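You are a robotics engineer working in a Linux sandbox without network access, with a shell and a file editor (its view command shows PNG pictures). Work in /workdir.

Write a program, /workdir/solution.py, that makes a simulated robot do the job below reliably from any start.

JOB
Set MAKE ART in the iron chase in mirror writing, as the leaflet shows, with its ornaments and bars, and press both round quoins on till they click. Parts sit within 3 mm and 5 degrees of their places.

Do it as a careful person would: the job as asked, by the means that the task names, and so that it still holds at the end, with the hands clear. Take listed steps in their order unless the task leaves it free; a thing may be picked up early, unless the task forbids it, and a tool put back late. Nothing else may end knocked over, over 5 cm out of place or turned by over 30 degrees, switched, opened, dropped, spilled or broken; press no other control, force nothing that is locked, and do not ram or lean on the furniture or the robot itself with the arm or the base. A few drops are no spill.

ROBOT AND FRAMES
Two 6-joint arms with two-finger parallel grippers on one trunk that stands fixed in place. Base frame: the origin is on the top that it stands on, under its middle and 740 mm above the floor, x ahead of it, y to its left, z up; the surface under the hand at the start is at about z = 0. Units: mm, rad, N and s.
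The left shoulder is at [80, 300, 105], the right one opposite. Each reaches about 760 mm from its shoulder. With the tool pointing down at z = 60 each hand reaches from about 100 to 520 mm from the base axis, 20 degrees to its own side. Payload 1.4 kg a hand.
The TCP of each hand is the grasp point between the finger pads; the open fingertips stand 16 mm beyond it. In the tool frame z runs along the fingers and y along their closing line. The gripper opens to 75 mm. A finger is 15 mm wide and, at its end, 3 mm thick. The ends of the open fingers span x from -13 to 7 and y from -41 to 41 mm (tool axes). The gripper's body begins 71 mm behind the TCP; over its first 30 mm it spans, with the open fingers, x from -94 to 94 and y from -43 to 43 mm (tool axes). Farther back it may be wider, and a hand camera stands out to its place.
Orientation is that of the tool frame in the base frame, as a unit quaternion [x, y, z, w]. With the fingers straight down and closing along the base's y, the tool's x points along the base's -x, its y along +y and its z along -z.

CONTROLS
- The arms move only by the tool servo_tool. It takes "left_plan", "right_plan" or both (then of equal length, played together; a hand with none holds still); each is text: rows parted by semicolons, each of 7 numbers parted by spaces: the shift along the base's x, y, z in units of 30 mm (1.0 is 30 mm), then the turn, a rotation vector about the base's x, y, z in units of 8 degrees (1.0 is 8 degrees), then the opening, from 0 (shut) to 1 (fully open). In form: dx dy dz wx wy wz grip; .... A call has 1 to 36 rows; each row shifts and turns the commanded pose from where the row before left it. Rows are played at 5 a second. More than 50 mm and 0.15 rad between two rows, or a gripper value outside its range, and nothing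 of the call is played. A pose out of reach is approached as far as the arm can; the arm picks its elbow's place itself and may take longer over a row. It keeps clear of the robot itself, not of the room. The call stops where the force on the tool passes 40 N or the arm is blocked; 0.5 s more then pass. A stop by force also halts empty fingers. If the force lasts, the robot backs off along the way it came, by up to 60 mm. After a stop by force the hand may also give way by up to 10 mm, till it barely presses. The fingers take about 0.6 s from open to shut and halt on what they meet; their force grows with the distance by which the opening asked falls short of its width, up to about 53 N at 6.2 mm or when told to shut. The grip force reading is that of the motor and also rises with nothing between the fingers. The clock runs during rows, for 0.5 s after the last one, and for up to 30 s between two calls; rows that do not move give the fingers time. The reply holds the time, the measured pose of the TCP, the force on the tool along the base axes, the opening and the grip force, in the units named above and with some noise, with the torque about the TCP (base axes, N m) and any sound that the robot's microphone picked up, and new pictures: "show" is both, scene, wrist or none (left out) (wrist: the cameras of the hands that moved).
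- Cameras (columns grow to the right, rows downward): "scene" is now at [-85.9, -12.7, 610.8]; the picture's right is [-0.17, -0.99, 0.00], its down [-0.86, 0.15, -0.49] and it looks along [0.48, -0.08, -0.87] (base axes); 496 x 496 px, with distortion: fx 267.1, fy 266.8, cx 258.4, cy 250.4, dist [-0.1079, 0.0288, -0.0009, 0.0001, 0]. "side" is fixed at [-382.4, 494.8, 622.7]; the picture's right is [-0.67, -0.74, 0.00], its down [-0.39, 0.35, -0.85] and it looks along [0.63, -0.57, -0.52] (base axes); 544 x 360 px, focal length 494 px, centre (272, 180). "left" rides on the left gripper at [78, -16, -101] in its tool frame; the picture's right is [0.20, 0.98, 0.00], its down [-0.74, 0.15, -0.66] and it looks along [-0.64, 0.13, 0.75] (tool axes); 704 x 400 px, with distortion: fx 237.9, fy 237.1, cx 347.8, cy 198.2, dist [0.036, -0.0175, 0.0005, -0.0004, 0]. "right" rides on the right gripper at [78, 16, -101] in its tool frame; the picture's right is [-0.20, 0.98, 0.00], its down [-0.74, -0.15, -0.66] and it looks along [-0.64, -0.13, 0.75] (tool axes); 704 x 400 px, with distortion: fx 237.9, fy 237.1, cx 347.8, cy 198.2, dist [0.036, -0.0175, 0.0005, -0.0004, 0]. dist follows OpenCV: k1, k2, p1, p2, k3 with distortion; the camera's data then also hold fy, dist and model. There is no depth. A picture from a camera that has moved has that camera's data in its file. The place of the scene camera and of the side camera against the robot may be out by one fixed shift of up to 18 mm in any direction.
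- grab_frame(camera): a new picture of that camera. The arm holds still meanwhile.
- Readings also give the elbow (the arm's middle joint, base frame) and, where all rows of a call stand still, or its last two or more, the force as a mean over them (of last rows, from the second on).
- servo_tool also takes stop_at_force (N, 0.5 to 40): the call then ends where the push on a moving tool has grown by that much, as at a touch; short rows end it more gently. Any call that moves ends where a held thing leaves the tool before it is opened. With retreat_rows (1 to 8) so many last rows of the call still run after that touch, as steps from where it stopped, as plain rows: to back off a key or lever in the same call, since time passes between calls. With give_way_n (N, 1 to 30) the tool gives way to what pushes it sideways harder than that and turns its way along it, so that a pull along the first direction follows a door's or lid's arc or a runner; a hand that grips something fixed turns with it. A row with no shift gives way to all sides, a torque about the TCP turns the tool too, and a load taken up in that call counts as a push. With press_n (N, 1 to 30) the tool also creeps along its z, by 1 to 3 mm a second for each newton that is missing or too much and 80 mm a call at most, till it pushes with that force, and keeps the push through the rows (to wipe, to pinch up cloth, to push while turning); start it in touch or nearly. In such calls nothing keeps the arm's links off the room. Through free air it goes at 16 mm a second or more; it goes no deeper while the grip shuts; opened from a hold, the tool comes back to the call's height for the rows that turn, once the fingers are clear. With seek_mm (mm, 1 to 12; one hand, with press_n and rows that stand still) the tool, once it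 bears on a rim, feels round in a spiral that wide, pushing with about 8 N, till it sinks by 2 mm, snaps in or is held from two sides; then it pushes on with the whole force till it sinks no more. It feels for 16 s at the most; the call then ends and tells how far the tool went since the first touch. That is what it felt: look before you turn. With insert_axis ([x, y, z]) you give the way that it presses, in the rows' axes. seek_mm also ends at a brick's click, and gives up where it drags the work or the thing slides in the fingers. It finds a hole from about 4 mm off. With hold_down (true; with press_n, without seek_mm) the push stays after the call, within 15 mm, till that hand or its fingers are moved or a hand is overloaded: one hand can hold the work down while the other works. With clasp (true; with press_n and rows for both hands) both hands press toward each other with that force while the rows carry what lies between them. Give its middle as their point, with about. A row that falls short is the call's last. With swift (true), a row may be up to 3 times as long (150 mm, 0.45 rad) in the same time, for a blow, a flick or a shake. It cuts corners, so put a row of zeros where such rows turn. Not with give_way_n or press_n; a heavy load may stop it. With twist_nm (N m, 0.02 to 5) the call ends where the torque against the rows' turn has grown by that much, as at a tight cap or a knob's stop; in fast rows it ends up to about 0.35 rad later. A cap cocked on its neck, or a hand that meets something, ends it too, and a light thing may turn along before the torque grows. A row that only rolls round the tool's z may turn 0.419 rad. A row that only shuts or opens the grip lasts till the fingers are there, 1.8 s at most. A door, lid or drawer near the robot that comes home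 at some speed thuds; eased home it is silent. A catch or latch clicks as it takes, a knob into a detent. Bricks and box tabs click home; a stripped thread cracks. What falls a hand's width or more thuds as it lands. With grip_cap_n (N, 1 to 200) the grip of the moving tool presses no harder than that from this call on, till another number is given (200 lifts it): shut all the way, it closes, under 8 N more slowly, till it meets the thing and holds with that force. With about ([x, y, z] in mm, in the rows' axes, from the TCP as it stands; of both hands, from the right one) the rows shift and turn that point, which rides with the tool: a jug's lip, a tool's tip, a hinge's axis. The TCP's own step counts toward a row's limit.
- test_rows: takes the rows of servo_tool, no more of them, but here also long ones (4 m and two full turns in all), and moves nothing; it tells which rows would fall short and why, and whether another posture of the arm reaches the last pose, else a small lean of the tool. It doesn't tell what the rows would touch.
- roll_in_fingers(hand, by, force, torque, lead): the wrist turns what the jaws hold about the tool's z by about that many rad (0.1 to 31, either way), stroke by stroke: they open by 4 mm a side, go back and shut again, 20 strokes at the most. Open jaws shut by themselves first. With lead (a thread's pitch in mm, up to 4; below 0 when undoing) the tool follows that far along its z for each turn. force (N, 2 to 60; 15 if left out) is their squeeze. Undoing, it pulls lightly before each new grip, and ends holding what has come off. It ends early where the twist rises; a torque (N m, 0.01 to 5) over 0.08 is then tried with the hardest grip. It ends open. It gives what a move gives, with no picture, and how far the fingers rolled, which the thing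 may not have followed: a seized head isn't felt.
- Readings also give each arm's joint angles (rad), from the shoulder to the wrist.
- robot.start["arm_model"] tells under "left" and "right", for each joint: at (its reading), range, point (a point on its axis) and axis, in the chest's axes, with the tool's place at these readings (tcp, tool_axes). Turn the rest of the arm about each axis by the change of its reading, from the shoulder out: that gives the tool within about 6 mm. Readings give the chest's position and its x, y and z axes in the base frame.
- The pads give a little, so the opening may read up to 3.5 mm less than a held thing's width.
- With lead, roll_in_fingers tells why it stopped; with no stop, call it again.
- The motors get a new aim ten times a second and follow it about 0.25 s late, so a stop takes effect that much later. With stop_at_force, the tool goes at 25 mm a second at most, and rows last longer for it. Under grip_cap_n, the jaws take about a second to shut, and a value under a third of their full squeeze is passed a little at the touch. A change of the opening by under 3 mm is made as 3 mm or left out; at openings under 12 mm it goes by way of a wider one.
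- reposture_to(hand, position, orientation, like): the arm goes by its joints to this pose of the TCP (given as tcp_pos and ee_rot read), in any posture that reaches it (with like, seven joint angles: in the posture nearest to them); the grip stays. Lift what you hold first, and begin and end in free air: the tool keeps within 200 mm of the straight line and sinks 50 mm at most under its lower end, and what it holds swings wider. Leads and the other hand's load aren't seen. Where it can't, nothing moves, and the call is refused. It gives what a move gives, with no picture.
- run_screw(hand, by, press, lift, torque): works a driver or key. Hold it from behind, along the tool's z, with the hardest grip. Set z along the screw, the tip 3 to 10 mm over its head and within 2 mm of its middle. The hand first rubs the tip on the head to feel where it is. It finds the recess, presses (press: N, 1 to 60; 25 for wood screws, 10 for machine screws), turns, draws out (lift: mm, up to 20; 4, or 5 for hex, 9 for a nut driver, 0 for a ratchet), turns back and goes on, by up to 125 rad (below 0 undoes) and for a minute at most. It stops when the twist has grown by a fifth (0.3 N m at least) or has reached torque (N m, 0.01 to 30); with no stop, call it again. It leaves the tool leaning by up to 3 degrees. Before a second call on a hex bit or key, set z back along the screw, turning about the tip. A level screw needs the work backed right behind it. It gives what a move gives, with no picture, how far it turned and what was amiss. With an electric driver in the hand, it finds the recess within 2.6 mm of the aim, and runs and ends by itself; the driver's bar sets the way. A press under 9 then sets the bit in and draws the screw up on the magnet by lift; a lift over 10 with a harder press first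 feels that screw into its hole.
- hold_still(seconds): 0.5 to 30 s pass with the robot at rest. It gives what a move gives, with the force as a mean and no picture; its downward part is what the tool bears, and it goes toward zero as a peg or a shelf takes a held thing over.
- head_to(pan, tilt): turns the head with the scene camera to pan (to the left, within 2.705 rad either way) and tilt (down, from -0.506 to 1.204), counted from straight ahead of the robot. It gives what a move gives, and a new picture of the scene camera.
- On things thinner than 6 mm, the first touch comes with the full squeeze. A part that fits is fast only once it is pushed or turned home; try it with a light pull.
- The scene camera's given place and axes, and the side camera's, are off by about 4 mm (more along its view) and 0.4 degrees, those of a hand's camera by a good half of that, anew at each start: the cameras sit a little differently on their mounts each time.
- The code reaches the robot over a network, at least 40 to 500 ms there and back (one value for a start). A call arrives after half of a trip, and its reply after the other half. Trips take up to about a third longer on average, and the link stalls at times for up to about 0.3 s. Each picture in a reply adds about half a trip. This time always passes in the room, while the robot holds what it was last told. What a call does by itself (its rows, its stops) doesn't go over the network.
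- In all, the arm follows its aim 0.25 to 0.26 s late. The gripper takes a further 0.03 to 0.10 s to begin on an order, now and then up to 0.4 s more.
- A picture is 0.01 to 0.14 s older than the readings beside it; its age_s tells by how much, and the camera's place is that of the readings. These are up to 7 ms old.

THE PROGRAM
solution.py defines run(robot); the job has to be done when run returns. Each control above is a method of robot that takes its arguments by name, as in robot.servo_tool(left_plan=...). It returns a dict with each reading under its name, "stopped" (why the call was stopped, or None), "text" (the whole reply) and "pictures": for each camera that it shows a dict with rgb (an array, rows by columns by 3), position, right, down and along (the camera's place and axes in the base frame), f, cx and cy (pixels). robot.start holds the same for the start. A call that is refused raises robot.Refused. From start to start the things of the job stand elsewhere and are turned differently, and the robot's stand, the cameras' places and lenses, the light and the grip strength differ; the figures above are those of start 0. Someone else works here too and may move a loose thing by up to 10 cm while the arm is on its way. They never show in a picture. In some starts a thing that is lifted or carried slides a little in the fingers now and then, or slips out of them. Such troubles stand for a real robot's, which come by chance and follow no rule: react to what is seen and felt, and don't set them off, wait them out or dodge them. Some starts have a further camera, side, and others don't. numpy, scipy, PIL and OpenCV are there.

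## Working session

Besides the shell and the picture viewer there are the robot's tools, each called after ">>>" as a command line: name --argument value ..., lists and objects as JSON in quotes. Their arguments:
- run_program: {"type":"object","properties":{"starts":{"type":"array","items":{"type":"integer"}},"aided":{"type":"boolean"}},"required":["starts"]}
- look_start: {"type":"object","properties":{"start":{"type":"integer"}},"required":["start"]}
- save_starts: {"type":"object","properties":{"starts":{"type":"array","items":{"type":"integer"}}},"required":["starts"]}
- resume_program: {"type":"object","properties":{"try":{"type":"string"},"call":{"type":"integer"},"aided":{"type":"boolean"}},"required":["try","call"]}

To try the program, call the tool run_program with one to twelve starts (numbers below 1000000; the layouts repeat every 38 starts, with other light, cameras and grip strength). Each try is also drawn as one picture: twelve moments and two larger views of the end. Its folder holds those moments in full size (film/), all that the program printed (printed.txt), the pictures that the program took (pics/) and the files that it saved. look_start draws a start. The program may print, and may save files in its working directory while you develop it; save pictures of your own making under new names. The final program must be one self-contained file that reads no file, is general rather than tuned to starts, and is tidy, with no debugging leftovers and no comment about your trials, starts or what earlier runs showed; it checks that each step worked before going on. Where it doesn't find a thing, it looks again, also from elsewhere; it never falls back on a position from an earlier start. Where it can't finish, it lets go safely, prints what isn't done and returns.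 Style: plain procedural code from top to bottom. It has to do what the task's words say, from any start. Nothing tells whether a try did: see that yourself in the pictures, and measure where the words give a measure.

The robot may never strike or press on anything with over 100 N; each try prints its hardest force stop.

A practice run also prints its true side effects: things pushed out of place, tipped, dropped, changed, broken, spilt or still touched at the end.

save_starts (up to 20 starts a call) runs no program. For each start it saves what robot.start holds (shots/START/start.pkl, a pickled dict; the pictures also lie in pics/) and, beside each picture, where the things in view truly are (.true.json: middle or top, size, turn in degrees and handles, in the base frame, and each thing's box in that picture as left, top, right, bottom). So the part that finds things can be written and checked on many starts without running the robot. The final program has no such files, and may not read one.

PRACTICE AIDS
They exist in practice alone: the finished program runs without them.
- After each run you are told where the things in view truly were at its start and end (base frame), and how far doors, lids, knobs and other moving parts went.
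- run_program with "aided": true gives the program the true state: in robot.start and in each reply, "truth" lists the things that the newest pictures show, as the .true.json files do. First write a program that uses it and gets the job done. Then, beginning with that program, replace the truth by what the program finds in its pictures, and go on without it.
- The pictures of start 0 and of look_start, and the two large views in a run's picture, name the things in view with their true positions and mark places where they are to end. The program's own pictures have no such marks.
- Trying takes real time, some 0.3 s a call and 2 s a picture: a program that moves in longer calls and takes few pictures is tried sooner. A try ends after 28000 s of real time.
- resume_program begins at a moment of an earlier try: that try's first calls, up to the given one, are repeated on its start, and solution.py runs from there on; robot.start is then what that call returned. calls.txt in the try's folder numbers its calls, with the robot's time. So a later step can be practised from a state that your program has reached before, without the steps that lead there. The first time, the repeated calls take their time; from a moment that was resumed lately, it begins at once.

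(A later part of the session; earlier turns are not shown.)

```bash
cd /workdir && cat src/40_room.py src/50_move.py
```

```text
# ---------------------------------------------------------------- room for the hand

def finger_points(opening):
    """Points all over both fingers, in the tool's frame."""
    points = []
    for height in (0, 2, 4, 7, 10, 13, 16, 19, 23, 28, 36, 46, 58, 70):
        thick = np.interp(height, (0, 28.5, 62, 70), (3, 7.5, 21.4, 26))
        back = np.interp(height, (0, 8, 49, 75), (-2, -11, -47, -70))
        for x in np.linspace(back, 6.5, int(min((6.5 - back) / 4, 6)) + 2):
            points += [(x, side * (opening / 2 + depth), 16 - height) for side in (-1, 1) for depth in (0, thick)]
    return np.array(points)


def hand_balls(hand, opening):
    """The hand and wrist as rows of centre and radius, in the tool's frame."""
    fingers = finger_points(opening)
    body = [(x, y, -87, 20) for x in (-74, -52, -30, -8) for y in (-44, -22, 0, 22, 44)]
    body += [(-44, 0, z, 42) for z in (-130, -165, -200, -240)]
    body += [(*MOUNT[hand][1], 18), (50, MOUNT[hand][1][1], -110, 14), (20, MOUNT[hand][1][1], -115, 14)]
    return np.vstack([np.c_[fingers, np.zeros(len(fingers))], body])


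def part_balls(kind, pose):
    """Points on a part's lower and upper rim, as balls without radius."""
    x, y, z = np.array(SIZE[kind]) * (.5, .5, 1)
    rims = [circle(0, 0, h, x, 16) if kind == 'quoin' else outline(corners(x, y, h), 4) for h in (0, z)]
    points = np.vstack([rim[:, :3] for rim in rims] + ([] if kind == 'quoin' else [corners(x, y, 0)]))
    return np.c_[apply(pose, points), np.zeros(len(points))]


def distances(points, boxes):
    """How far each point is from the nearest box; inside one it is below zero."""
    least = np.full(points.shape[:-1], np.inf)
    for into, low, high in boxes:
        local = apply(into, points)
        beyond = np.maximum(low - local, local - high)
        least = np.minimum(least, np.linalg.norm(np.maximum(beyond, 0), axis=-1) + np.minimum(beyond.max(-1), 0))
    return least


def clearance(poses, balls, boxes):
    """The least distance between the boxes and the balls, carried to each of the poses."""
    return (distances(np.array([apply(T, balls[:, :3]) for T in poses]), boxes) - balls[:, 3]).min()


def lowest(pose, balls):
    return (apply(pose, balls[:, :3])[:, 2] - balls[:, 3]).min()


def robot_boxes():
    """The mast of the head and the feet of the arms."""
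    boxes = [box(flat(0, 0, yaw), (-52, -52, 0), (52, 22, 60)) for yaw in np.arange(8) * np.pi / 4]
    boxes.append(box(frame(rot([0, -.28, 0]), (0, 0, 40)), (-32, -32, 0), (32, 32, 600)))
    for hand in HANDS:
        foot = shift(*BASE[hand][:2], 0)
        boxes += [box(foot, (-52, -52, 0), (52, 52, 150)), box(foot, (-42, -105, 0), (42, 105, 22))]
    return boxes


def pose_of(job, part):
    return part.pose if part.seat is None else job.chase @ part.seat


def obstacles(job, arm=None, near=None, without=None):
    """Boxes for all that the arm's hand must not meet; with near, parts far from that point are left out."""
    boxes = job.furniture + robot_boxes() + chase_boxes(job.chase)[:4]
    boxes += [box(flat(*BASE[other.hand][:2], other.rest), (-170, -65, 125), (265, 65, 480))
              for other in job.arms.values() if arm is not None and other is not arm]
    boxes += [box(job.chase, (x - 3, y - 3, 0), (x + 3, y + 3, PIN_TOP)) for x, y in PINS]
    for part in job.parts:
        if part is without or part.held:
            continue
        pose = pose_of(job, part)
        if near is None or np.linalg.norm(pose[:2, 3] - near[:2]) < 220:
            into, low, high = part_box(part.kind, pose)
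            boxes.append((into, low, high + (0, 0, 1.5 if part.kind in GLYPHS else 0)))
    return boxes


def foot_room(hand, poses):
    """About how much nearer to its own foot the arm would let its hand come, at each of the poses."""
    balls = np.array([(-20, 22, -54, 108), (-20, -22, -54, 108), (*MOUNT[hand][1], 76), (-2, 0, 6, 75)])
    points = np.einsum('pij,nj->pni', poses[:, :3, :3], balls[:, :3]) + poses[:, None, :3, 3] - BASE[hand]
    points[..., 2] = np.maximum(points[..., 2] - 19, 0)
    return (np.linalg.norm(points, axis=2) - balls[:, 3]).min(1)


def reachable(job, arm, poses, margin=.04):
    poses = np.array(poses)
    return (joint_room(ik(arm.hand, poses) - job.belief[arm.slots]) > margin) & (foot_room(arm.hand, poses) > -8)


def raised(pose, by):
    return shift(0, 0, by) @ pose


# ---------------------------------------------------------------- moving an arm

def read_joints(hand, reply):
    return ik(hand, frame(Rotation.from_quat(reply[hand + '_ee_rot']).as_matrix(), reply[hand + '_tcp_pos']))


def new_arm(hand, reply):
    """q is the joints' reading, aim their command, and play what the links lag behind the reading."""
    q, first = read_joints(hand, reply), 6 * HANDS.index(hand)
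    return Record(hand=hand, slots=slice(first, first + 6), q=q, aim=q.copy(), play=np.zeros(6),
                  mount=frame(rot(MOUNT[hand][0]), MOUNT[hand][1]), opening=reply[hand + '_opening'],
                  asked=reply[hand + '_opening'], load=None, parked=False, rest=.6 * np.sign(BASE[hand][1]))


def true_joints(job, arm):
    return arm.q + job.belief[arm.slots] + arm.play


def tool_pose(job, arm):
    return fk(arm.hand, true_joints(job, arm))


def lose(job, part, pose):
    """Forgets a part that isn't where it was thought to be, and notes where to look for it."""
    job.parts = [other for other in job.parts if other is not part]
    job.lost_at = pose[:3, 3] * (1, 1, 0)
    for arm in job.arms.values():
        if arm.load is part:
            arm.load = None
    raise Setback('lost sight of the %s' % part.kind)


def send(job, arm, commands, still=2, **options):
    """Plays one row for each of the joint commands, then rows that stand still, and takes the readings."""
    commands = [np.clip(q, JOINT_LOW, JOINT_HIGH) for q in commands]
    commands += [commands[-1] if commands else arm.aim] * still
    while commands:
        batch, commands = commands[:36], commands[36:]
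        poses = [fk(arm.hand, q) for q in [arm.aim] + batch]
        rows = [np.r_[(b[:3, 3] - a[:3, 3]) / 30, np.degrees(turn_of(b[:3, :3] @ a[:3, :3].T)) / 8, arm.asked / 75]
                for a, b in zip(poses, poses[1:])]
        plan = '; '.join(' '.join('%.5f' % value for value in row) for row in rows)
        reply = job.robot.servo_tool(**{arm.hand + '_plan': plan}, **options)
        q = read_joints(arm.hand, reply)
        arm.play = np.clip(arm.play - q + arm.q, -BACKLASH, BACKLASH)
        arm.q, arm.aim, arm.opening, arm.parked = q, batch[-1], reply[arm.hand + '_opening'], False
        trace('send', job, arm, reply)  #D
        reply['stopped'] = reply['stopped'] or 'out of reach' in reply['text']
        if reply['stopped']:
            arm.aim = q
            break
    if arm.load is not None and arm.asked == 0:
        if reply['stopped'] and still > 1:
            send(job, arm, [], still=1)
        if arm.opening < arm.load.width - 7:
            lose(job, arm.load, tool_pose(job, arm))
    return reply


def friction(arm, q):
    return FRICTION + PER_REACH * np.linalg.norm(fk(arm.hand, q)[:2, 3] - BASE[arm.hand][:2])


def follow(job, arm, path, ease_off=True):
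    """Takes the arm through true joint angles, with commands that make up for friction and backlash.
    ease_off first takes back what the command lies beyond something that the hand has met."""
    here, play, lead, commands = true_joints(job, arm), arm.play, arm.aim - arm.q, []
    if ease_off:
        lead = np.clip(lead, -1.5 * friction(arm, here), 1.5 * friction(arm, here))
    for q in path:
        moving, way = np.abs(q - here) > (.0008, .001, .0015, .002, .002, .003), np.sign(q - here)
        lead = np.where(moving, way * np.maximum(friction(arm, q), way * lead - np.abs(q - here) / 2), lead)
        play = np.where(moving, -way * BACKLASH, play)
        if not commands:
            commands.append(here - job.belief[arm.slots] - play + lead)
        here = np.where(moving, q, here)
        commands.append(here - job.belief[arm.slots] - play + lead)
    return send(job, arm, commands)


def runs_free(arm):
    """Notes that the hand touches nothing, so that the command can't lie much beyond the friction."""
    lead, band = arm.aim - arm.q, friction(arm, arm.q)
    arm.aim = arm.q + np.clip(.8 * lead + .2 * np.clip(lead, -band, band), -2.5 * band, 2.5 * band)


def glide(job, arm, goal, step=8., ease_off=True):
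    """Moves the tool in a straight line, by so many mm a row."""
    start = tool_pose(job, arm)
    way, turn = goal[:3, 3] - start[:3, 3], turn_of(goal[:3, :3] @ start[:3, :3].T)
    count = int(max(np.linalg.norm(way) / step, np.linalg.norm(turn) / .06)) + 1
    poses = [frame(rot(turn * k / count) @ start[:3, :3], start[:3, 3] + way * k / count) for k in range(1, count + 1)]
    return follow(job, arm, ik(arm.hand, np.array(poses)), ease_off)


def miss(job, arm, goal):
    """How far the fingertips are from a pose, in mm; a turn counts as it shows 50 mm away."""
    off = twist_between(goal @ shift(0, 0, 10), tool_pose(job, arm) @ shift(0, 0, 10))
    return max(np.linalg.norm(off[:3]), 50 * np.linalg.norm(off[3:]))


def settle(job, arm, goal, within=1., tries=3):
    """Moves the tool to a pose and corrects it by the readings. Tells whether it got there or met something."""
    misses = [miss(job, arm, goal)]
    while misses[-1] > within * (1 + .25 * (len(misses) - 1)) and len(misses) <= tries:
        stopped = glide(job, arm, goal, ease_off=len(misses) == 1)['stopped']
        misses.append(miss(job, arm, goal))
        if stopped or tool_pose(job, arm)[2, 3] > goal[2, 3] + (8 if len(misses) == 2 else 4):
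            trace('settle', job, arm, np.array(misses), 'BLOCKED')  #D
            return False
    trace('settle', job, arm, np.array(misses), within)  #D
    return misses[-1] < within + 4


def set_opening(job, arm, opening):
    arm.asked = float(np.clip(opening, 0, 75))
    return send(job, arm, [], still=4)


def balls_of(arm):
    balls = hand_balls(arm.hand, max(arm.opening, arm.asked))
    return balls if arm.load is None else np.vstack([balls, part_balls(arm.load.kind, arm.load.in_hand)])


def swing(hand, start, goal, balls):
    """Poses from start to goal, even in the joints and in the height of the hand's lowest point."""
    q0, q1 = ik(hand, start), ik(hand, goal)
    coarse = [fk(hand, q) for q in np.linspace(q0, q1, 7)]
    need = max(max(np.linalg.norm(d[:3]) / 30, np.linalg.norm(d[3:]) / .115)
               for d in map(twist_between, coarse, coarse[1:]))
    count = int(6 * need) + 1
    heights = np.linspace(lowest(start, balls), lowest(goal, balls), count + 1)
    poses = [fk(hand, q) for q in np.linspace(q0, q1, count + 1)]
    return [raised(T, height - lowest(T, balls)) for T, height in zip(poses, heights)][1:]


def drawn_in(hand, pose, balls, radius, height):
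    """The pose pulled toward the arm's foot, with the hand's lowest point at a height."""
    wrist = apply(pose, (-44, 0, -166.3)) - BASE[hand]
    inward = wrist[:2] * min(0, radius / np.linalg.norm(wrist[:2]) - 1)
    return shift(*inward, height - lowest(pose, balls)) @ pose


def travel(job, arm, goal):
    """Moves the hand over the things on the table and round the tall ones. Tells whether it got there."""
    start, balls, boxes = tool_pose(job, arm), balls_of(arm), obstacles(job, arm)
    if clearance([start, goal], balls, job.tins) > 9:
        boxes += job.tins
    need = min(8., clearance([start, goal], balls, boxes) - 1)
    routes = [[]] + [[drawn_in(arm.hand, T, balls, radius, height) for T in ends]
                     for height in (45, 80, 130) for radius in (600, 380, 320, 260, 200)
                     for ends in ([start], [goal], [start, goal])]
    best, path = -np.inf, None
    for route in routes:
        stops = [start] + route + [goal]
        poses = [T for a, b in zip(stops, stops[1:]) for T in swing(arm.hand, a, b, balls)]
        if reachable(job, arm, poses, .01).all():
            room = clearance(poses, balls, boxes)
            if room > best:
                best, path = room, poses
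            if room >= need:
                break
    trace('travel', job, arm, best, need, route)  #D
    if path is None or best < need - 6:
        return False
    joints = [true_joints(job, arm)] + list(ik(arm.hand, np.array(path)))
    eased = [q for a, b, first, last in zip(joints, joints[1:], [1] + [0] * len(path), [0] * (len(path) - 1) + [1])
             for q in ([(a + b) / 2, b] if first or last or far_apart(arm.hand, a, b) else [b])]
    arrived = not follow(job, arm, eased)['stopped'] and miss(job, arm, goal) < 15
    if arrived:
        runs_free(arm)
    return arrived


def far_apart(hand, a, b):
    step = twist_between(fk(hand, a), fk(hand, b))
    return np.linalg.norm(step[:3]) > 34 or np.linalg.norm(step[3:]) > .12


def rise(job, arm, height=40.):
    """Lifts the hand straight up till its lowest point is at that height, as far as the arm reaches."""
    pose = tool_pose(job, arm)
    lift = height - lowest(pose, balls_of(arm))
    while lift > 2 and not reachable(job, arm, [raised(pose, lift)], 0)[0]:
        lift -= 2
    if lift > 2:
        settle(job, arm, raised(pose, lift), 4.)


def folded(arm, yaw):
    return tool(BASE[arm.hand] + rot([0, 0, yaw]) @ (185, 0, 35), yaw, .2)


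def park(job, arm):
    """Folds an arm away to its own side."""
    if arm.parked:
        return
    rise(job, arm)
    side, balls = np.sign(BASE[arm.hand][1]), balls_of(arm)
    for yaw in side * np.array([.6, .9, .3, 1.2, 0]):
        goal = folded(arm, yaw)
        if clearance([goal], balls, obstacles(job)) > 20 and travel(job, arm, goal):
            arm.parked, arm.rest = True, yaw
            return
    raise GiveUp('the %s arm finds no way to its resting place' % arm.hand)


def use(job, hand):
    """The arm to work with, once the other one is out of the way."""
    park(job, job.arms[HANDS[1 - HANDS.index(hand)]])
    job.hand = hand
    return job.arms[hand]
```

View /workdir/v/a.png

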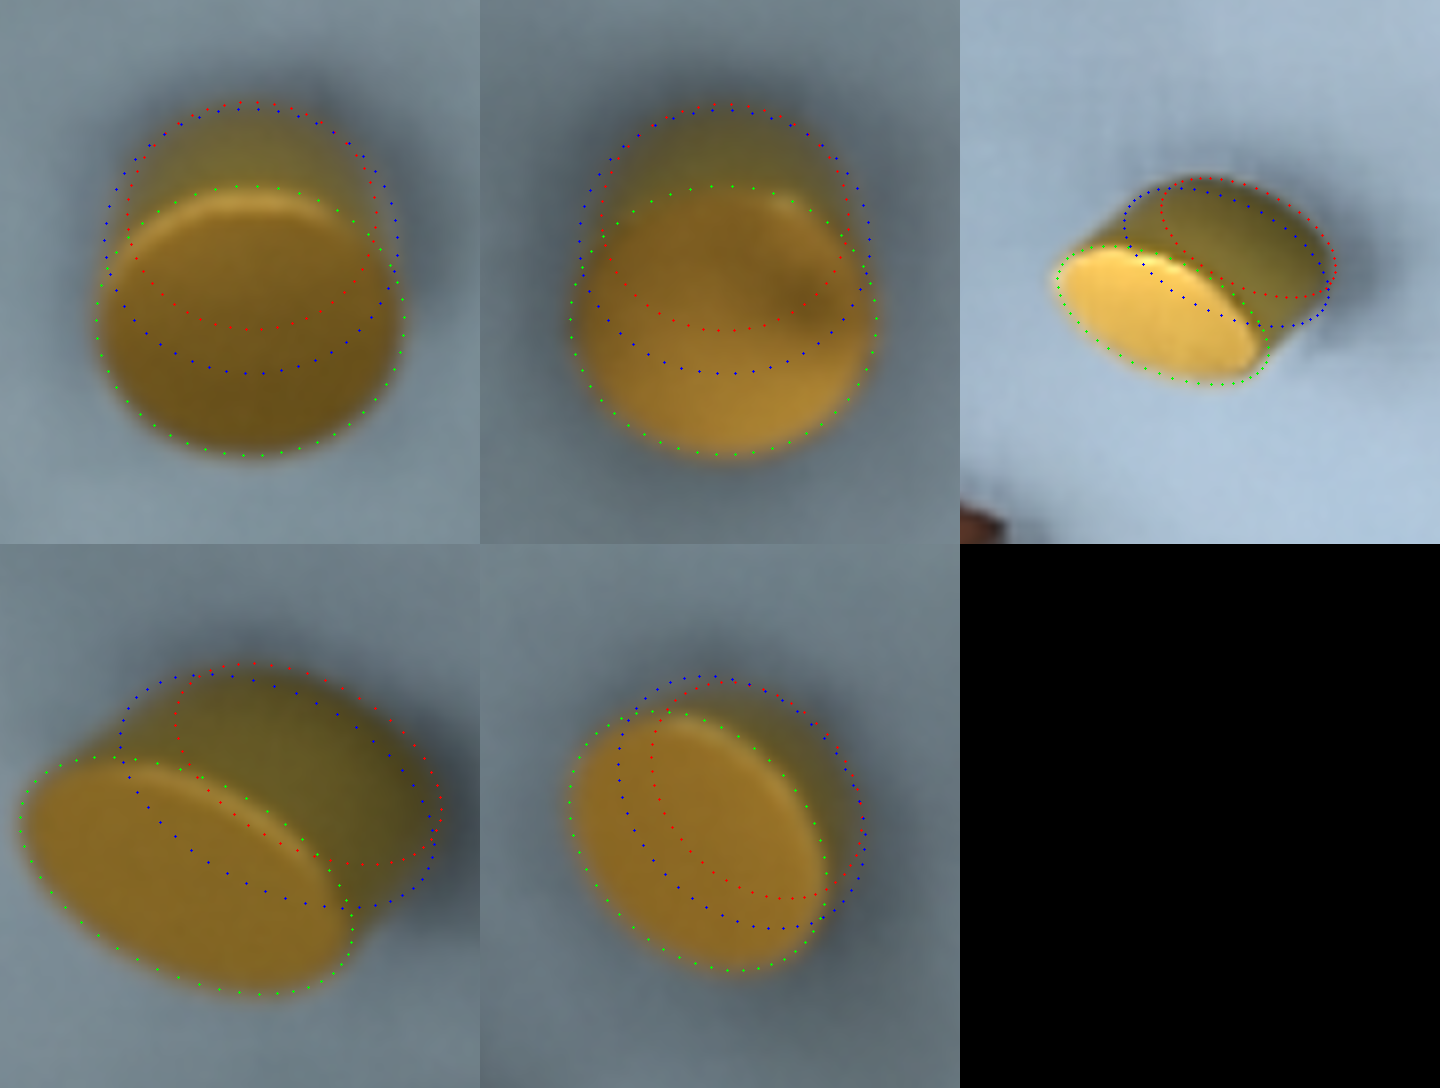

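```bash
cd /workdir && cat src/60_look.py src/70_find.py
```

```text
# ---------------------------------------------------------------- looking, and learning the arms' errors from it
# job.belief holds the offsets of both arms' joints, the error of the scene camera's pose, and x, y and turn of
# the chase; job.doubt is its covariance. Each look at the chase improves both.

SCENE, CHASE = slice(12, 18), slice(18, 21)
FIRST_DOUBT = np.r_[[.04, .015, .015, .04, .04, .04] * 2, [8, 8, 8, .006, .006, .006], [15, 15, .08]]
SLOP = spread_of(.6, .6, .6, .004, .004, .003)


def camera_pose(view, belief):
    if view.arm is None:
        return frame(rot(belief[SCENE][3:]) @ view.told[:3, :3], view.told[:3, 3] + belief[SCENE][:3])
    return fk(view.arm.hand, view.joints + belief[view.arm.slots]) @ view.arm.mount


def look(job, arm):
    reply = send(job, arm, [], still=1, show='wrist')
    view = view_of(reply['pictures'][arm.hand])
    view.arm, view.joints = arm, arm.q + arm.play
    view.pose = camera_pose(view, job.belief)
    mask_gripper(view, arm.mount, arm.opening + (0 if arm.load is None else 2))
    trace('look', job, arm, view, reply)  #D
    return view


def scene_view(job, reply):
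    view = view_of(reply['pictures']['scene'])
    view.arm, view.told = None, view.pose
    view.pose = camera_pose(view, job.belief)
    trace('look', job, None, view, reply)  #D
    return view


def find_mount(job, arm):
    """Measures where the hand's camera sits, from the fingers in its picture."""
    for opening in (75, 55, 65):
        set_opening(job, arm, opening)
        view = view_of(job.robot.grab_frame(camera=arm.hand)['pictures'][arm.hand])
        edges = finger_edges(arm.opening)
        fit = fit_edges(view, inv(arm.mount), spread_of(2.5, 2, 2.5, .002, .002, .002), lambda pose: edges)
        if fit.share > .7:
            arm.mount = inv(fit.pose)
            return
    raise GiveUp('the %s camera does not show its fingers' % arm.hand)


def belief_slopes(job, view, pose_for):
    """How the pose of a thing, as this camera sees it, changes with the belief."""
    seen = inv(camera_pose(view, job.belief)) @ pose_for(job.belief)
    steps = np.diag(FIRST_DOUBT * 1e-3)
    return np.stack([twist_between(seen, inv(camera_pose(view, job.belief + s)) @ pose_for(job.belief + s)) / s.sum()
                     for s in steps], 1)


def covers_for(job, view, pose, without=None):
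    """The parts that may hide a thing at that pose, as boxes in its frame."""
    covers = []
    for part in job.parts:
        if part is not without and (not part.held or view.arm is not None and part is view.arm.load):
            at = view.pose @ inv(view.arm.mount) @ part.in_hand if part.held else pose_of(job, part)
            if np.linalg.norm(at[:2, 3] - pose[:2, 3]) < 200:
                into, low, high = part_box(part.kind, inv(pose) @ at)
                covers.append((into, low - (.3, .3, 0), high + (.3, .3, 1.5)))
    return covers


def see_chase(job, view):
    """Measures the chase in a picture and learns from it. Tells whether it was there."""
    slopes = belief_slopes(job, view, lambda belief: flat(*belief[CHASE]))
    doubt = slopes @ job.doubt @ slopes.T + SLOP
    guess = flat(*job.belief[CHASE])
    fit = fit_thing(view, 'chase', guess, doubt, covers_for(job, view, job.chase))
    trace('fit', job, view, 'chase', fit, doubt)  #D
    if fit.share < (.55 if view.arm is None else .7) or fit.count < 35:
        return False
    gain = job.doubt @ slopes.T @ np.linalg.inv(doubt)
    job.belief = job.belief + gain @ fit.twist
    job.doubt = job.doubt - gain @ (doubt - fit.doubt) @ gain.T
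    seen = inv(view.pose) @ fit.pose
    view.pose = camera_pose(view, job.belief)
    job.chase = view.pose @ seen
    return True


def chase_may_have_moved(job, by):
    job.doubt[CHASE, CHASE] += spread_of(by, by, by / 120)


def see_loose(job, view, part, within):
    """Measures a part that lies on the table. Tells whether it was there."""
    slopes = belief_slopes(job, view, lambda belief: part.pose)
    doubt = slopes @ job.doubt @ slopes.T + spread_of(within, within, 1.2, .006, .006, within / 30)
    covers = covers_for(job, view, part.pose, part) + chase_boxes(inv(part.pose) @ job.chase)
    fit = fit_thing(view, part.kind, part.pose, doubt, covers)
    trace('fit', job, view, part.kind, fit, doubt)  #D
    if fit.share < .55 or fit.count < 20:
        return False
    part.pose = fit.pose
    return True


def see_seated(job, view, part, within):
    """Measures a part that lies in the chase, which was measured in the same picture."""
    guess = job.chase @ part.seat
    covers = covers_for(job, view, guess, part) + chase_boxes(inv(part.seat))[:4]
    doubt = spread_of(within, within, .25, .003, .003, within / max(SIZE[part.kind]) * 1.2)
    fit = fit_thing(view, part.kind, guess, doubt, covers)
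    trace('fit', job, view, part.kind, fit, doubt)  #D
    if fit.share < .5 or fit.count < 15:
        return False
    part.seat = levelled(inv(job.chase) @ fit.pose, FLOOR)
    return True


def see_held(job, view, part):
    """Measures how a part sits between the fingers."""
    hand = view.pose @ inv(view.arm.mount)
    to_part = np.kron(np.eye(2), part.in_hand[:3, :3].T)
    for doubt in (spread_of(1.5, .4, 1.5, .01, .03, .01), spread_of(5, .4, 5, .01, .15, .01)):
        fit = fit_thing(view, part.kind, hand @ part.in_hand, to_part @ doubt @ to_part.T)
        trace('fit', job, view, part.kind, fit, doubt)  #D
        if fit.share > .55 and fit.count >= 15:
            part.in_hand = inv(hand) @ fit.pose
            return True
    return False


def look_pose(job, arm, point, height=130., turn=0., ahead=.36):
    """A pose from which the hand's camera sees a point well, or None. turn is counted from straight outward;
    ahead is the angle from the way of the fingers at which the camera has the point."""
    outward = np.arctan2(*(point[:2] - BASE[arm.hand][:2])[::-1])
    options = sorted((2.5 * abs(angle - ahead) + 2 * abs(lean) + abs(other) + abs(up) / 60, angle, lean, other, up)
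                     for angle in (ahead, .18, .55) for lean in (0, .2, .4, .6, -.25, -.5) for up in (0, 50, -35, 100)
                     for other in (0, -.5, .5, -1, 1, -1.5, 1.5))
    poses = []
    for _, angle, lean, other, up in options:
        pose = tool((0, 0, max(height + up, 60)), 0, lean)
        eye = apply(pose, MOUNT[arm.hand][1])
        poses.append(flat(*point[:2], outward + turn + other) @ shift(-eye[0] - eye[2] * np.tan(lean + angle), 0, 0) @ pose)
    balls, boxes = hand_balls(arm.hand, 75), obstacles(job, arm, point) + job.tins
    for pose, fits in zip(poses, reachable(job, arm, poses, .06)):
        if fits and clearance([pose], balls, boxes) > 15:
            return pose
    return None


def look_at(job, arm, point, **how):
    """Takes the hand to where it sees a point, and looks. Gives None if it can't get there."""
    rise(job, arm)
    pose = look_pose(job, arm, point, **how)
    return look(job, arm) if pose is not None and travel(job, arm, pose) else None


# ---------------------------------------------------------------- finding the chase, the leaflet and the parts

GROUND = np.stack(np.meshgrid(np.arange(-200., 801, 10), np.arange(-850., 851, 10), 0., indexing='ij'), -1)[:, :, 0]
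LEAFLET = frame(rot([np.radians(58), 0, 0]))   # the sheet's plane, from the middle of its lower edge
TOUCH = np.ones((3, 3), np.uint8)


def sort_colours(view):
    """Sorts a picture's pixels by their colour against the table's, the bluest of its large bright areas."""
    logs = np.log(cv2.GaussianBlur(view.rgb, (0, 0), .8) + 10)
    some = logs[::4, ::4][view.free[::4, ::4] > 0]
    some = some[some[:, 1] > np.percentile(some[:, 1], 90) - .6]
    order = np.argsort(some[:, 2] - some[:, 0])
    logs -= np.median(some[order[int(.82 * len(order)):int(.96 * len(order))]], 0)
    light, warm, red = logs[..., 0], logs[..., 0] - logs[..., 2], logs[..., 0] - logs[..., 1]
    colours = {'table': (abs(warm) < .11) & (abs(red) < .1) & (light > -.8),
               'iron': (abs(warm - .23) < .12) & (abs(red - .13) < .07) & (light > -.8) & (light < .1),
               'paper': (abs(warm - .25) < .17) & ((red > .11) | (view.rgb[..., 0] > 240)) & (light > .05),
               'block': (warm > .5) & (red > .35 * warm) & (red < .51 * warm),
               'long bar': (warm > .65) & (red > .52 * warm) & (red < .68 * warm),
               'side bar': warm < -.35,
               'quoin': (warm > .8) & (red > .15 * warm) & (red < .34 * warm),
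               'diamond': (warm > .7) & (red > .68 * warm),
               'tree': red < .3 * warm - .2,
               'relief': np.exp(light - np.maximum(0, red - .35)),
               'seen': np.ones_like(light)}
    view.colours = {name: (mask * view.free).astype(np.float32) for name, mask in colours.items()}


def colour_at(view, points, *names):
    """How much of these colours the view shows at points of the base frame, given as rows and columns."""
    if not hasattr(view, 'colours'):
        sort_colours(view)
    uv = pixels(view, apply(inv(view.pose), points))
    return [sample(view.colours[name], uv) for name in names]


def search_flat(score, low, high):
    """The x, y and turn within a range that score best. score takes a stack of poses."""
    random = np.random.default_rng(1)
    tries, spread = random.uniform(low, high, (12000, 3)), np.array([20, 20, .12])
    for _ in range(8):
        poses = np.tile(np.eye(4), (len(tries), 1, 1))
        poses[:, :3, :3], poses[:, :2, 3] = Rotation.from_euler('z', tries[:, 2:]).as_matrix(), tries[:, :2]
        scores = np.concatenate([score(some) for some in np.array_split(poses, len(poses) // 1000)])
        best = tries[np.argsort(-scores)[:25]]
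        tries, spread = np.vstack([best, np.repeat(best, 40, 0) + random.normal(size=(1000, 3)) * spread]), .65 * spread
    return best[0], scores.max()


def shown_share(views, poses, points, name):
    """For each pose, the share of its points that the views show in a colour."""
    placed = np.einsum('pij,nj->pni', poses[:, :3, :3], points) + poses[:, None, :3, 3]
    return np.mean([colour_at(view, placed, name)[0].mean(1) for view in views], 0)


def find_chase(job, views):
    """Finds the chase in the scene camera's pictures, up to a half turn. Tells whether it did."""
    rim = outline(corners(OUTER[0] - 7, OUTER[1] - 7, WALL_TOP), 20)[:, :3]
    around = outline(corners(OUTER[0] + 14, OUTER[1] + 14, 4), 22)[:, :3]
    middle = outline(corners(45, 35, FLOOR), 40)[:, :3]
    place, score = search_flat(
        lambda poses: shown_share(views, poses, rim, 'iron') + shown_share(views, poses, around, 'table')
        - shown_share(views, poses, np.vstack([rim, middle]), 'table'), (50, -500, 0), (600, 500, np.pi))
    trace('say', job, 'chase found', place, score)  #D
    place[2] = job.belief[CHASE][2] + wrap(place[2] - job.belief[CHASE][2], np.pi)
    job.belief[CHASE], job.chase = place, flat(*place)
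    job.doubt[CHASE], job.doubt[:, CHASE] = 0, 0
    job.doubt[CHASE, CHASE] = np.diag(FIRST_DOUBT[CHASE] ** 2)
    return score > .9 and any([see_chase(job, view) for view in views])


def pin_signs(view, chase):
    """How much more the view shows pins where this pose of the chase has them than where a half turn has."""
    signs = []
    for pose in (chase, chase @ flat(0, 0, np.pi)):
        for (x, y), along in zip(PINS, ((0, 1, 0), (1, 0, 0))):
            points = np.array([[(x, y, z) + step * np.array(along) for z in (6, 9, 12, 15, 17)]
                               for step in np.arange(-14, 15, 2)])
            shade, seen = colour_at(view, apply(pose, points), 'relief', 'seen')
            shade = np.log(shade + .05)
            bump = np.abs(shade[4:-4] - (shade[:-8] + shade[8:]) / 2).mean(1)
            signs.append(bump[1:-1].max() if seen.min() > .99 else np.nan)
    return np.nansum(np.subtract(signs[:2], signs[2:]))


def find_leaflet(job, views):
    """Finds the leaflet, and notes it, the wall behind it and the strip with the tins as things in the way."""
    def sheet(x, y, step):
        return apply(LEAFLET, outline(corners(x, y, 0), step)[:, :3] + (0, 156, 0))

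    edge, within, around = sheet(205, 151, 30), sheet(120, 70, 40), sheet(218, 164, 30)
    before = line((-200, -14, 0), (200, -14, 0), 25)[:, :3]
    place, score = search_flat(
        lambda poses: shown_share(views, poses, np.vstack([edge, within]), 'paper')
        - shown_share(views, poses, around, 'paper') - shown_share(views, poses, edge, 'table')
        + .4 * shown_share(views, poses, before, 'table'),
        (200, -600, -2.7), (800, 600, -.45))
    trace('say', job, 'leaflet found', place, score)  #D
    if score < .55:
        return False
    pose = flat(*place)
    job.furniture = [box(pose @ LEAFLET, (-218, -10, -100), (218, 320, 6)), box(pose, (-2000, 185, 0), (2000, 900, 900))]
    job.tins = [box(pose, (-2000, 50, 0), (2000, 185, 58))]
    return True


def block_templates():
    """Each block's face at each turn, on a grid of 1.5 mm: kinds and turns, the face, and its bare wood."""
    grid = np.stack(np.meshgrid(*[np.arange(-19, 20) * 1.5] * 2, indexing='ij'), -1)
    names, faces, woods = [], [], []
    for kind in GLYPHS:
        glyph = cv2.GaussianBlur(glyph_mask(kind).astype(np.float32), (0, 0), 6)
        for yaw in np.arange(48) * np.pi / 24:
            local = grid @ rot([0, 0, yaw])[:2, :2]
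            names.append((kind, yaw))
            faces.append((np.abs(local) < np.array(SIZE[kind][:2]) / 2 - .3).all(-1).ravel())
            woods.append(1 - sample(glyph, (local + 30) * 5).ravel())
    return names, np.array(faces, np.float32), np.array(woods, np.float32)


TEMPLATES = block_templates()


def read_block(view, near):
    """The kind, pose and merit of the block that fits best about a point of its underside."""
    names, faces, woods = TEMPLATES
    grid = np.stack(np.meshgrid(*[np.arange(-33, 34) * 1.5] * 2, 22., indexing='ij'), -1)[:, :, 0] + near
    relief, table, seen, red, green = [
        np.lib.stride_tricks.sliding_window_view(image, (39, 39)).reshape(29 * 29, -1)
        for image in colour_at(view, grid, 'relief', 'table', 'seen', 'diamond', 'tree')]
    weights = faces / faces.sum(1, keepdims=True)
    pattern = woods - (weights * woods).sum(1, keepdims=True)
    pattern /= np.sqrt((weights * pattern ** 2).sum(1, keepdims=True))
    spread = np.sqrt(np.maximum(relief ** 2 @ weights.T - (relief @ weights.T) ** 2, .01))
    merit = relief @ (weights * pattern).T / spread - (table + 3 * (1 - seen)) @ weights.T
    for kind, colour in (('diamond', red), ('tree', green)):
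        wanted = np.array([name[0] == kind for name in names])
        shown = np.minimum(colour @ weights.T / .08, 1)
        merit -= .3 * np.abs(shown - wanted)
    at, which = np.unravel_index(merit.argmax(), merit.shape)
    x, y = near[:2] + 1.5 * (np.array(divmod(at, 29)) - 14)
    return names[which][0], flat(x, y, names[which][1], near[2]), merit.max()


def sightings(view, level=0.):
    """The kind, rough pose and merit of each part that a hand's camera shows well, lying at that level."""
    grid = np.stack(np.meshgrid(*[np.arange(-110, 111) * 3.] * 2, 0., indexing='ij'), -1)[:, :, 0]
    steep = np.linalg.norm(grid, axis=2) < 1.6 * (view.pose[2, 3] - level)
    grid += (*view.pose[:2, 3], level)
    wood = cv2.GaussianBlur(colour_at(view, grid + (0, 0, 16), 'block')[0], (0, 0), 4)
    peaks = (wood > .15) & (wood == cv2.dilate(wood, np.ones((9, 9)))) & steep & (cv2.blur(wood, (41, 41)) < .45)
    found = [read_block(view, near) for near in grid[peaks]]
    for kind in ('long bar', 'side bar', 'quoin'):
        mask = (colour_at(view, grid + (0, 0, .65 * SIZE[kind][2]), kind)[0] > .5).astype(np.uint8)
        count, labels = cv2.connectedComponents(cv2.morphologyEx(mask, cv2.MORPH_CLOSE, TOUCH))
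        for points in (grid[labels == k] for k in range(1, count) if steep[labels == k].mean() > .5):
            _, sizes, axes = np.linalg.svd(points[:, :2] - points[:, :2].mean(0), full_matrices=False)
            length, width = np.resize(sizes, 2) * np.sqrt(12 / len(points))
            if abs(length - SIZE[kind][0]) < 17 and 8 < width < 36:
                found.append((kind, flat(*points[:, :2].mean(0), np.arctan2(*axes[0, ::-1]), level), .8))
    return sorted((sighting for sighting in found if sighting[2] > .67), key=lambda sighting: -sighting[2])


def new_part(kind, pose):
    """seat is its pose in the chase once it lies there, and place the number of its place in the form."""
    return Record(kind=kind, pose=pose, seat=None, place=None, held=False, relayed=False, done=False, merit=0.,
                  failed=[], pushes=[])


def loose_parts(job, kind=None):
    return [part for part in job.parts if part.seat is None and not part.held and kind in (None, part.kind)]


def note_ground(job, view):
    job.bare |= colour_at(view, GROUND, 'table')[0] > .9


def table_top(job):
    """Which points of the ground lie on the table."""
    bare = cv2.morphologyEx(job.bare.astype(np.uint8), cv2.MORPH_OPEN, np.ones((5, 5), np.uint8))
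    return cv2.fillConvexPoly(np.zeros_like(bare), cv2.convexHull(cv2.findNonZero(bare)), 1) > 0


def note_parts(job, view, without=None):
    """Adds the loose parts that a hand's camera shows to those that are known."""
    note_ground(job, view)
    for kind, pose, merit in sightings(view):
        twins = [part for part in job.parts
                 if not part.held and np.linalg.norm(pose_of(job, part)[:2, 3] - pose[:2, 3]) < 22]
        if any(part is without or part.seat is not None or part.merit >= merit and part.kind != kind
               for part in twins) or \
                hidden(view.pose[:3, 3], pose[None, :3, 3], job.furniture)[0]:
            continue
        known, seen = job.parts, new_part(kind, pose)
        job.parts = [other for other in known if not any(other is twin for twin in twins)]
        if see_loose(job, view, seen, 4.):
            part = next((twin for twin in twins if twin.kind == kind), seen)
            turn = min(turns_of(kind), key=lambda turn: abs(yaw_of(inv(part.pose) @ seen.pose @ turn)))
            part.pose, part.merit = seen.pose @ turn, max(merit, part.merit)
            job.parts.append(part)
        else:
            job.parts = known


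def scene_views(job, pans):
    return [scene_view(job, job.robot.head_to(pan=float(pan), tilt=1.1)) for pan in pans]


def survey(job, found):
    """Takes pictures with the scene camera, in more and more directions, till found(job, views) holds."""
    pan = job.robot.start['head pan, tilt'][0]
    for pans in ((pan,), (pan + .35, pan - .35), (.7, 0, -.7)):
        views = scene_views(job, pans)
        if found(job, views):
            return views
    raise GiveUp('the scene camera does not show the chase or the leaflet')


def find_chase_again(job):
    for arm in job.arms.values():
        park(job, arm)
    survey(job, find_chase)
    job.chase_lost = False


def calibrate(job, hand):
    """Looks at the chase from several sides, which shows the offsets of the arm's joints. Gives the good views."""
    sights = []
    for x, y, height, turn in ((0, 0, 150, 0), (0, 0, 90, 1.1), (0, 0, 90, -1.1), (-60, 0, 70, 0), (0, 60, 120, .5),
                               (0, -60, 70, -.5), (40, 0, 130, 0), (-40, 40, 160, -.8), (-40, -40, 160, .8)):
        view = look_at(job, use(job, hand), job.chase[:3, 3] + (x, y, 0), height=height, turn=turn)
        if view is not None and see_chase(job, view):
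            sights.append((view, job.chase))
        elif view is not None:
            find_chase_again(job)
        if len(sights) == 5:
            break
    return sights


def lacking(job):
    """The kinds of which fewer parts are known than the form needs."""
    kinds = [place[0] for place in PLACES]
    return [kind for kind in SIZE if sum(part.kind == kind for part in job.parts) < kinds.count(kind)]


def search_table(job):
    """Looks for the parts that are lacking: first where the scene camera shows colour, then where it shows nothing."""
    for arm in job.arms.values():
        park(job, arm)
    job.bare[:] = False
    interest = np.ones(job.bare.shape, np.float32)
    for view in scene_views(job, (.7, -.7, 0)):
        note_ground(job, view)
        coloured = sum(colour_at(view, GROUND + (0, 0, 12), 'block', 'long bar', 'side bar', 'quoin'))
        behind = hidden(view.pose[:3, 3], GROUND.reshape(-1, 3), job.furniture).reshape(coloured.shape)
        interest = np.maximum(interest, 300 * coloured * ~behind * (cv2.blur(coloured, (11, 11)) < .4))
    nearness = {hand: np.linalg.norm(GROUND[..., :2] - BASE[hand][:2], axis=2) for hand in HANDS}
    interest *= table_top(job) & (np.minimum(*nearness.values()) < 680) & (GROUND[..., 0] > -50)
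    for _ in range(40):
        interest[job.bare & (interest <= 1) | (distances(GROUND + (0, 0, 8), obstacles(job)) < 16)] = 0
        dense = cv2.GaussianBlur(interest, (0, 0), 3.5)
        if not lacking(job) or dense.max() < .12:
            return
        cell = np.unravel_index(np.argmax(dense * (1 + 3 * (nearness[job.hand] < 420))), dense.shape)
        point = GROUND[cell]
        for hand in sorted(HANDS, key=lambda hand: nearness[hand][cell] - 60 * (hand == job.hand)):
            if look_pose(job, job.arms[hand], point) is not None:
                view = look_at(job, use(job, hand), point)
                if view is not None:
                    note_parts(job, view)
                    break
        interest[np.linalg.norm(GROUND - point, axis=2) < 50] = 0
```

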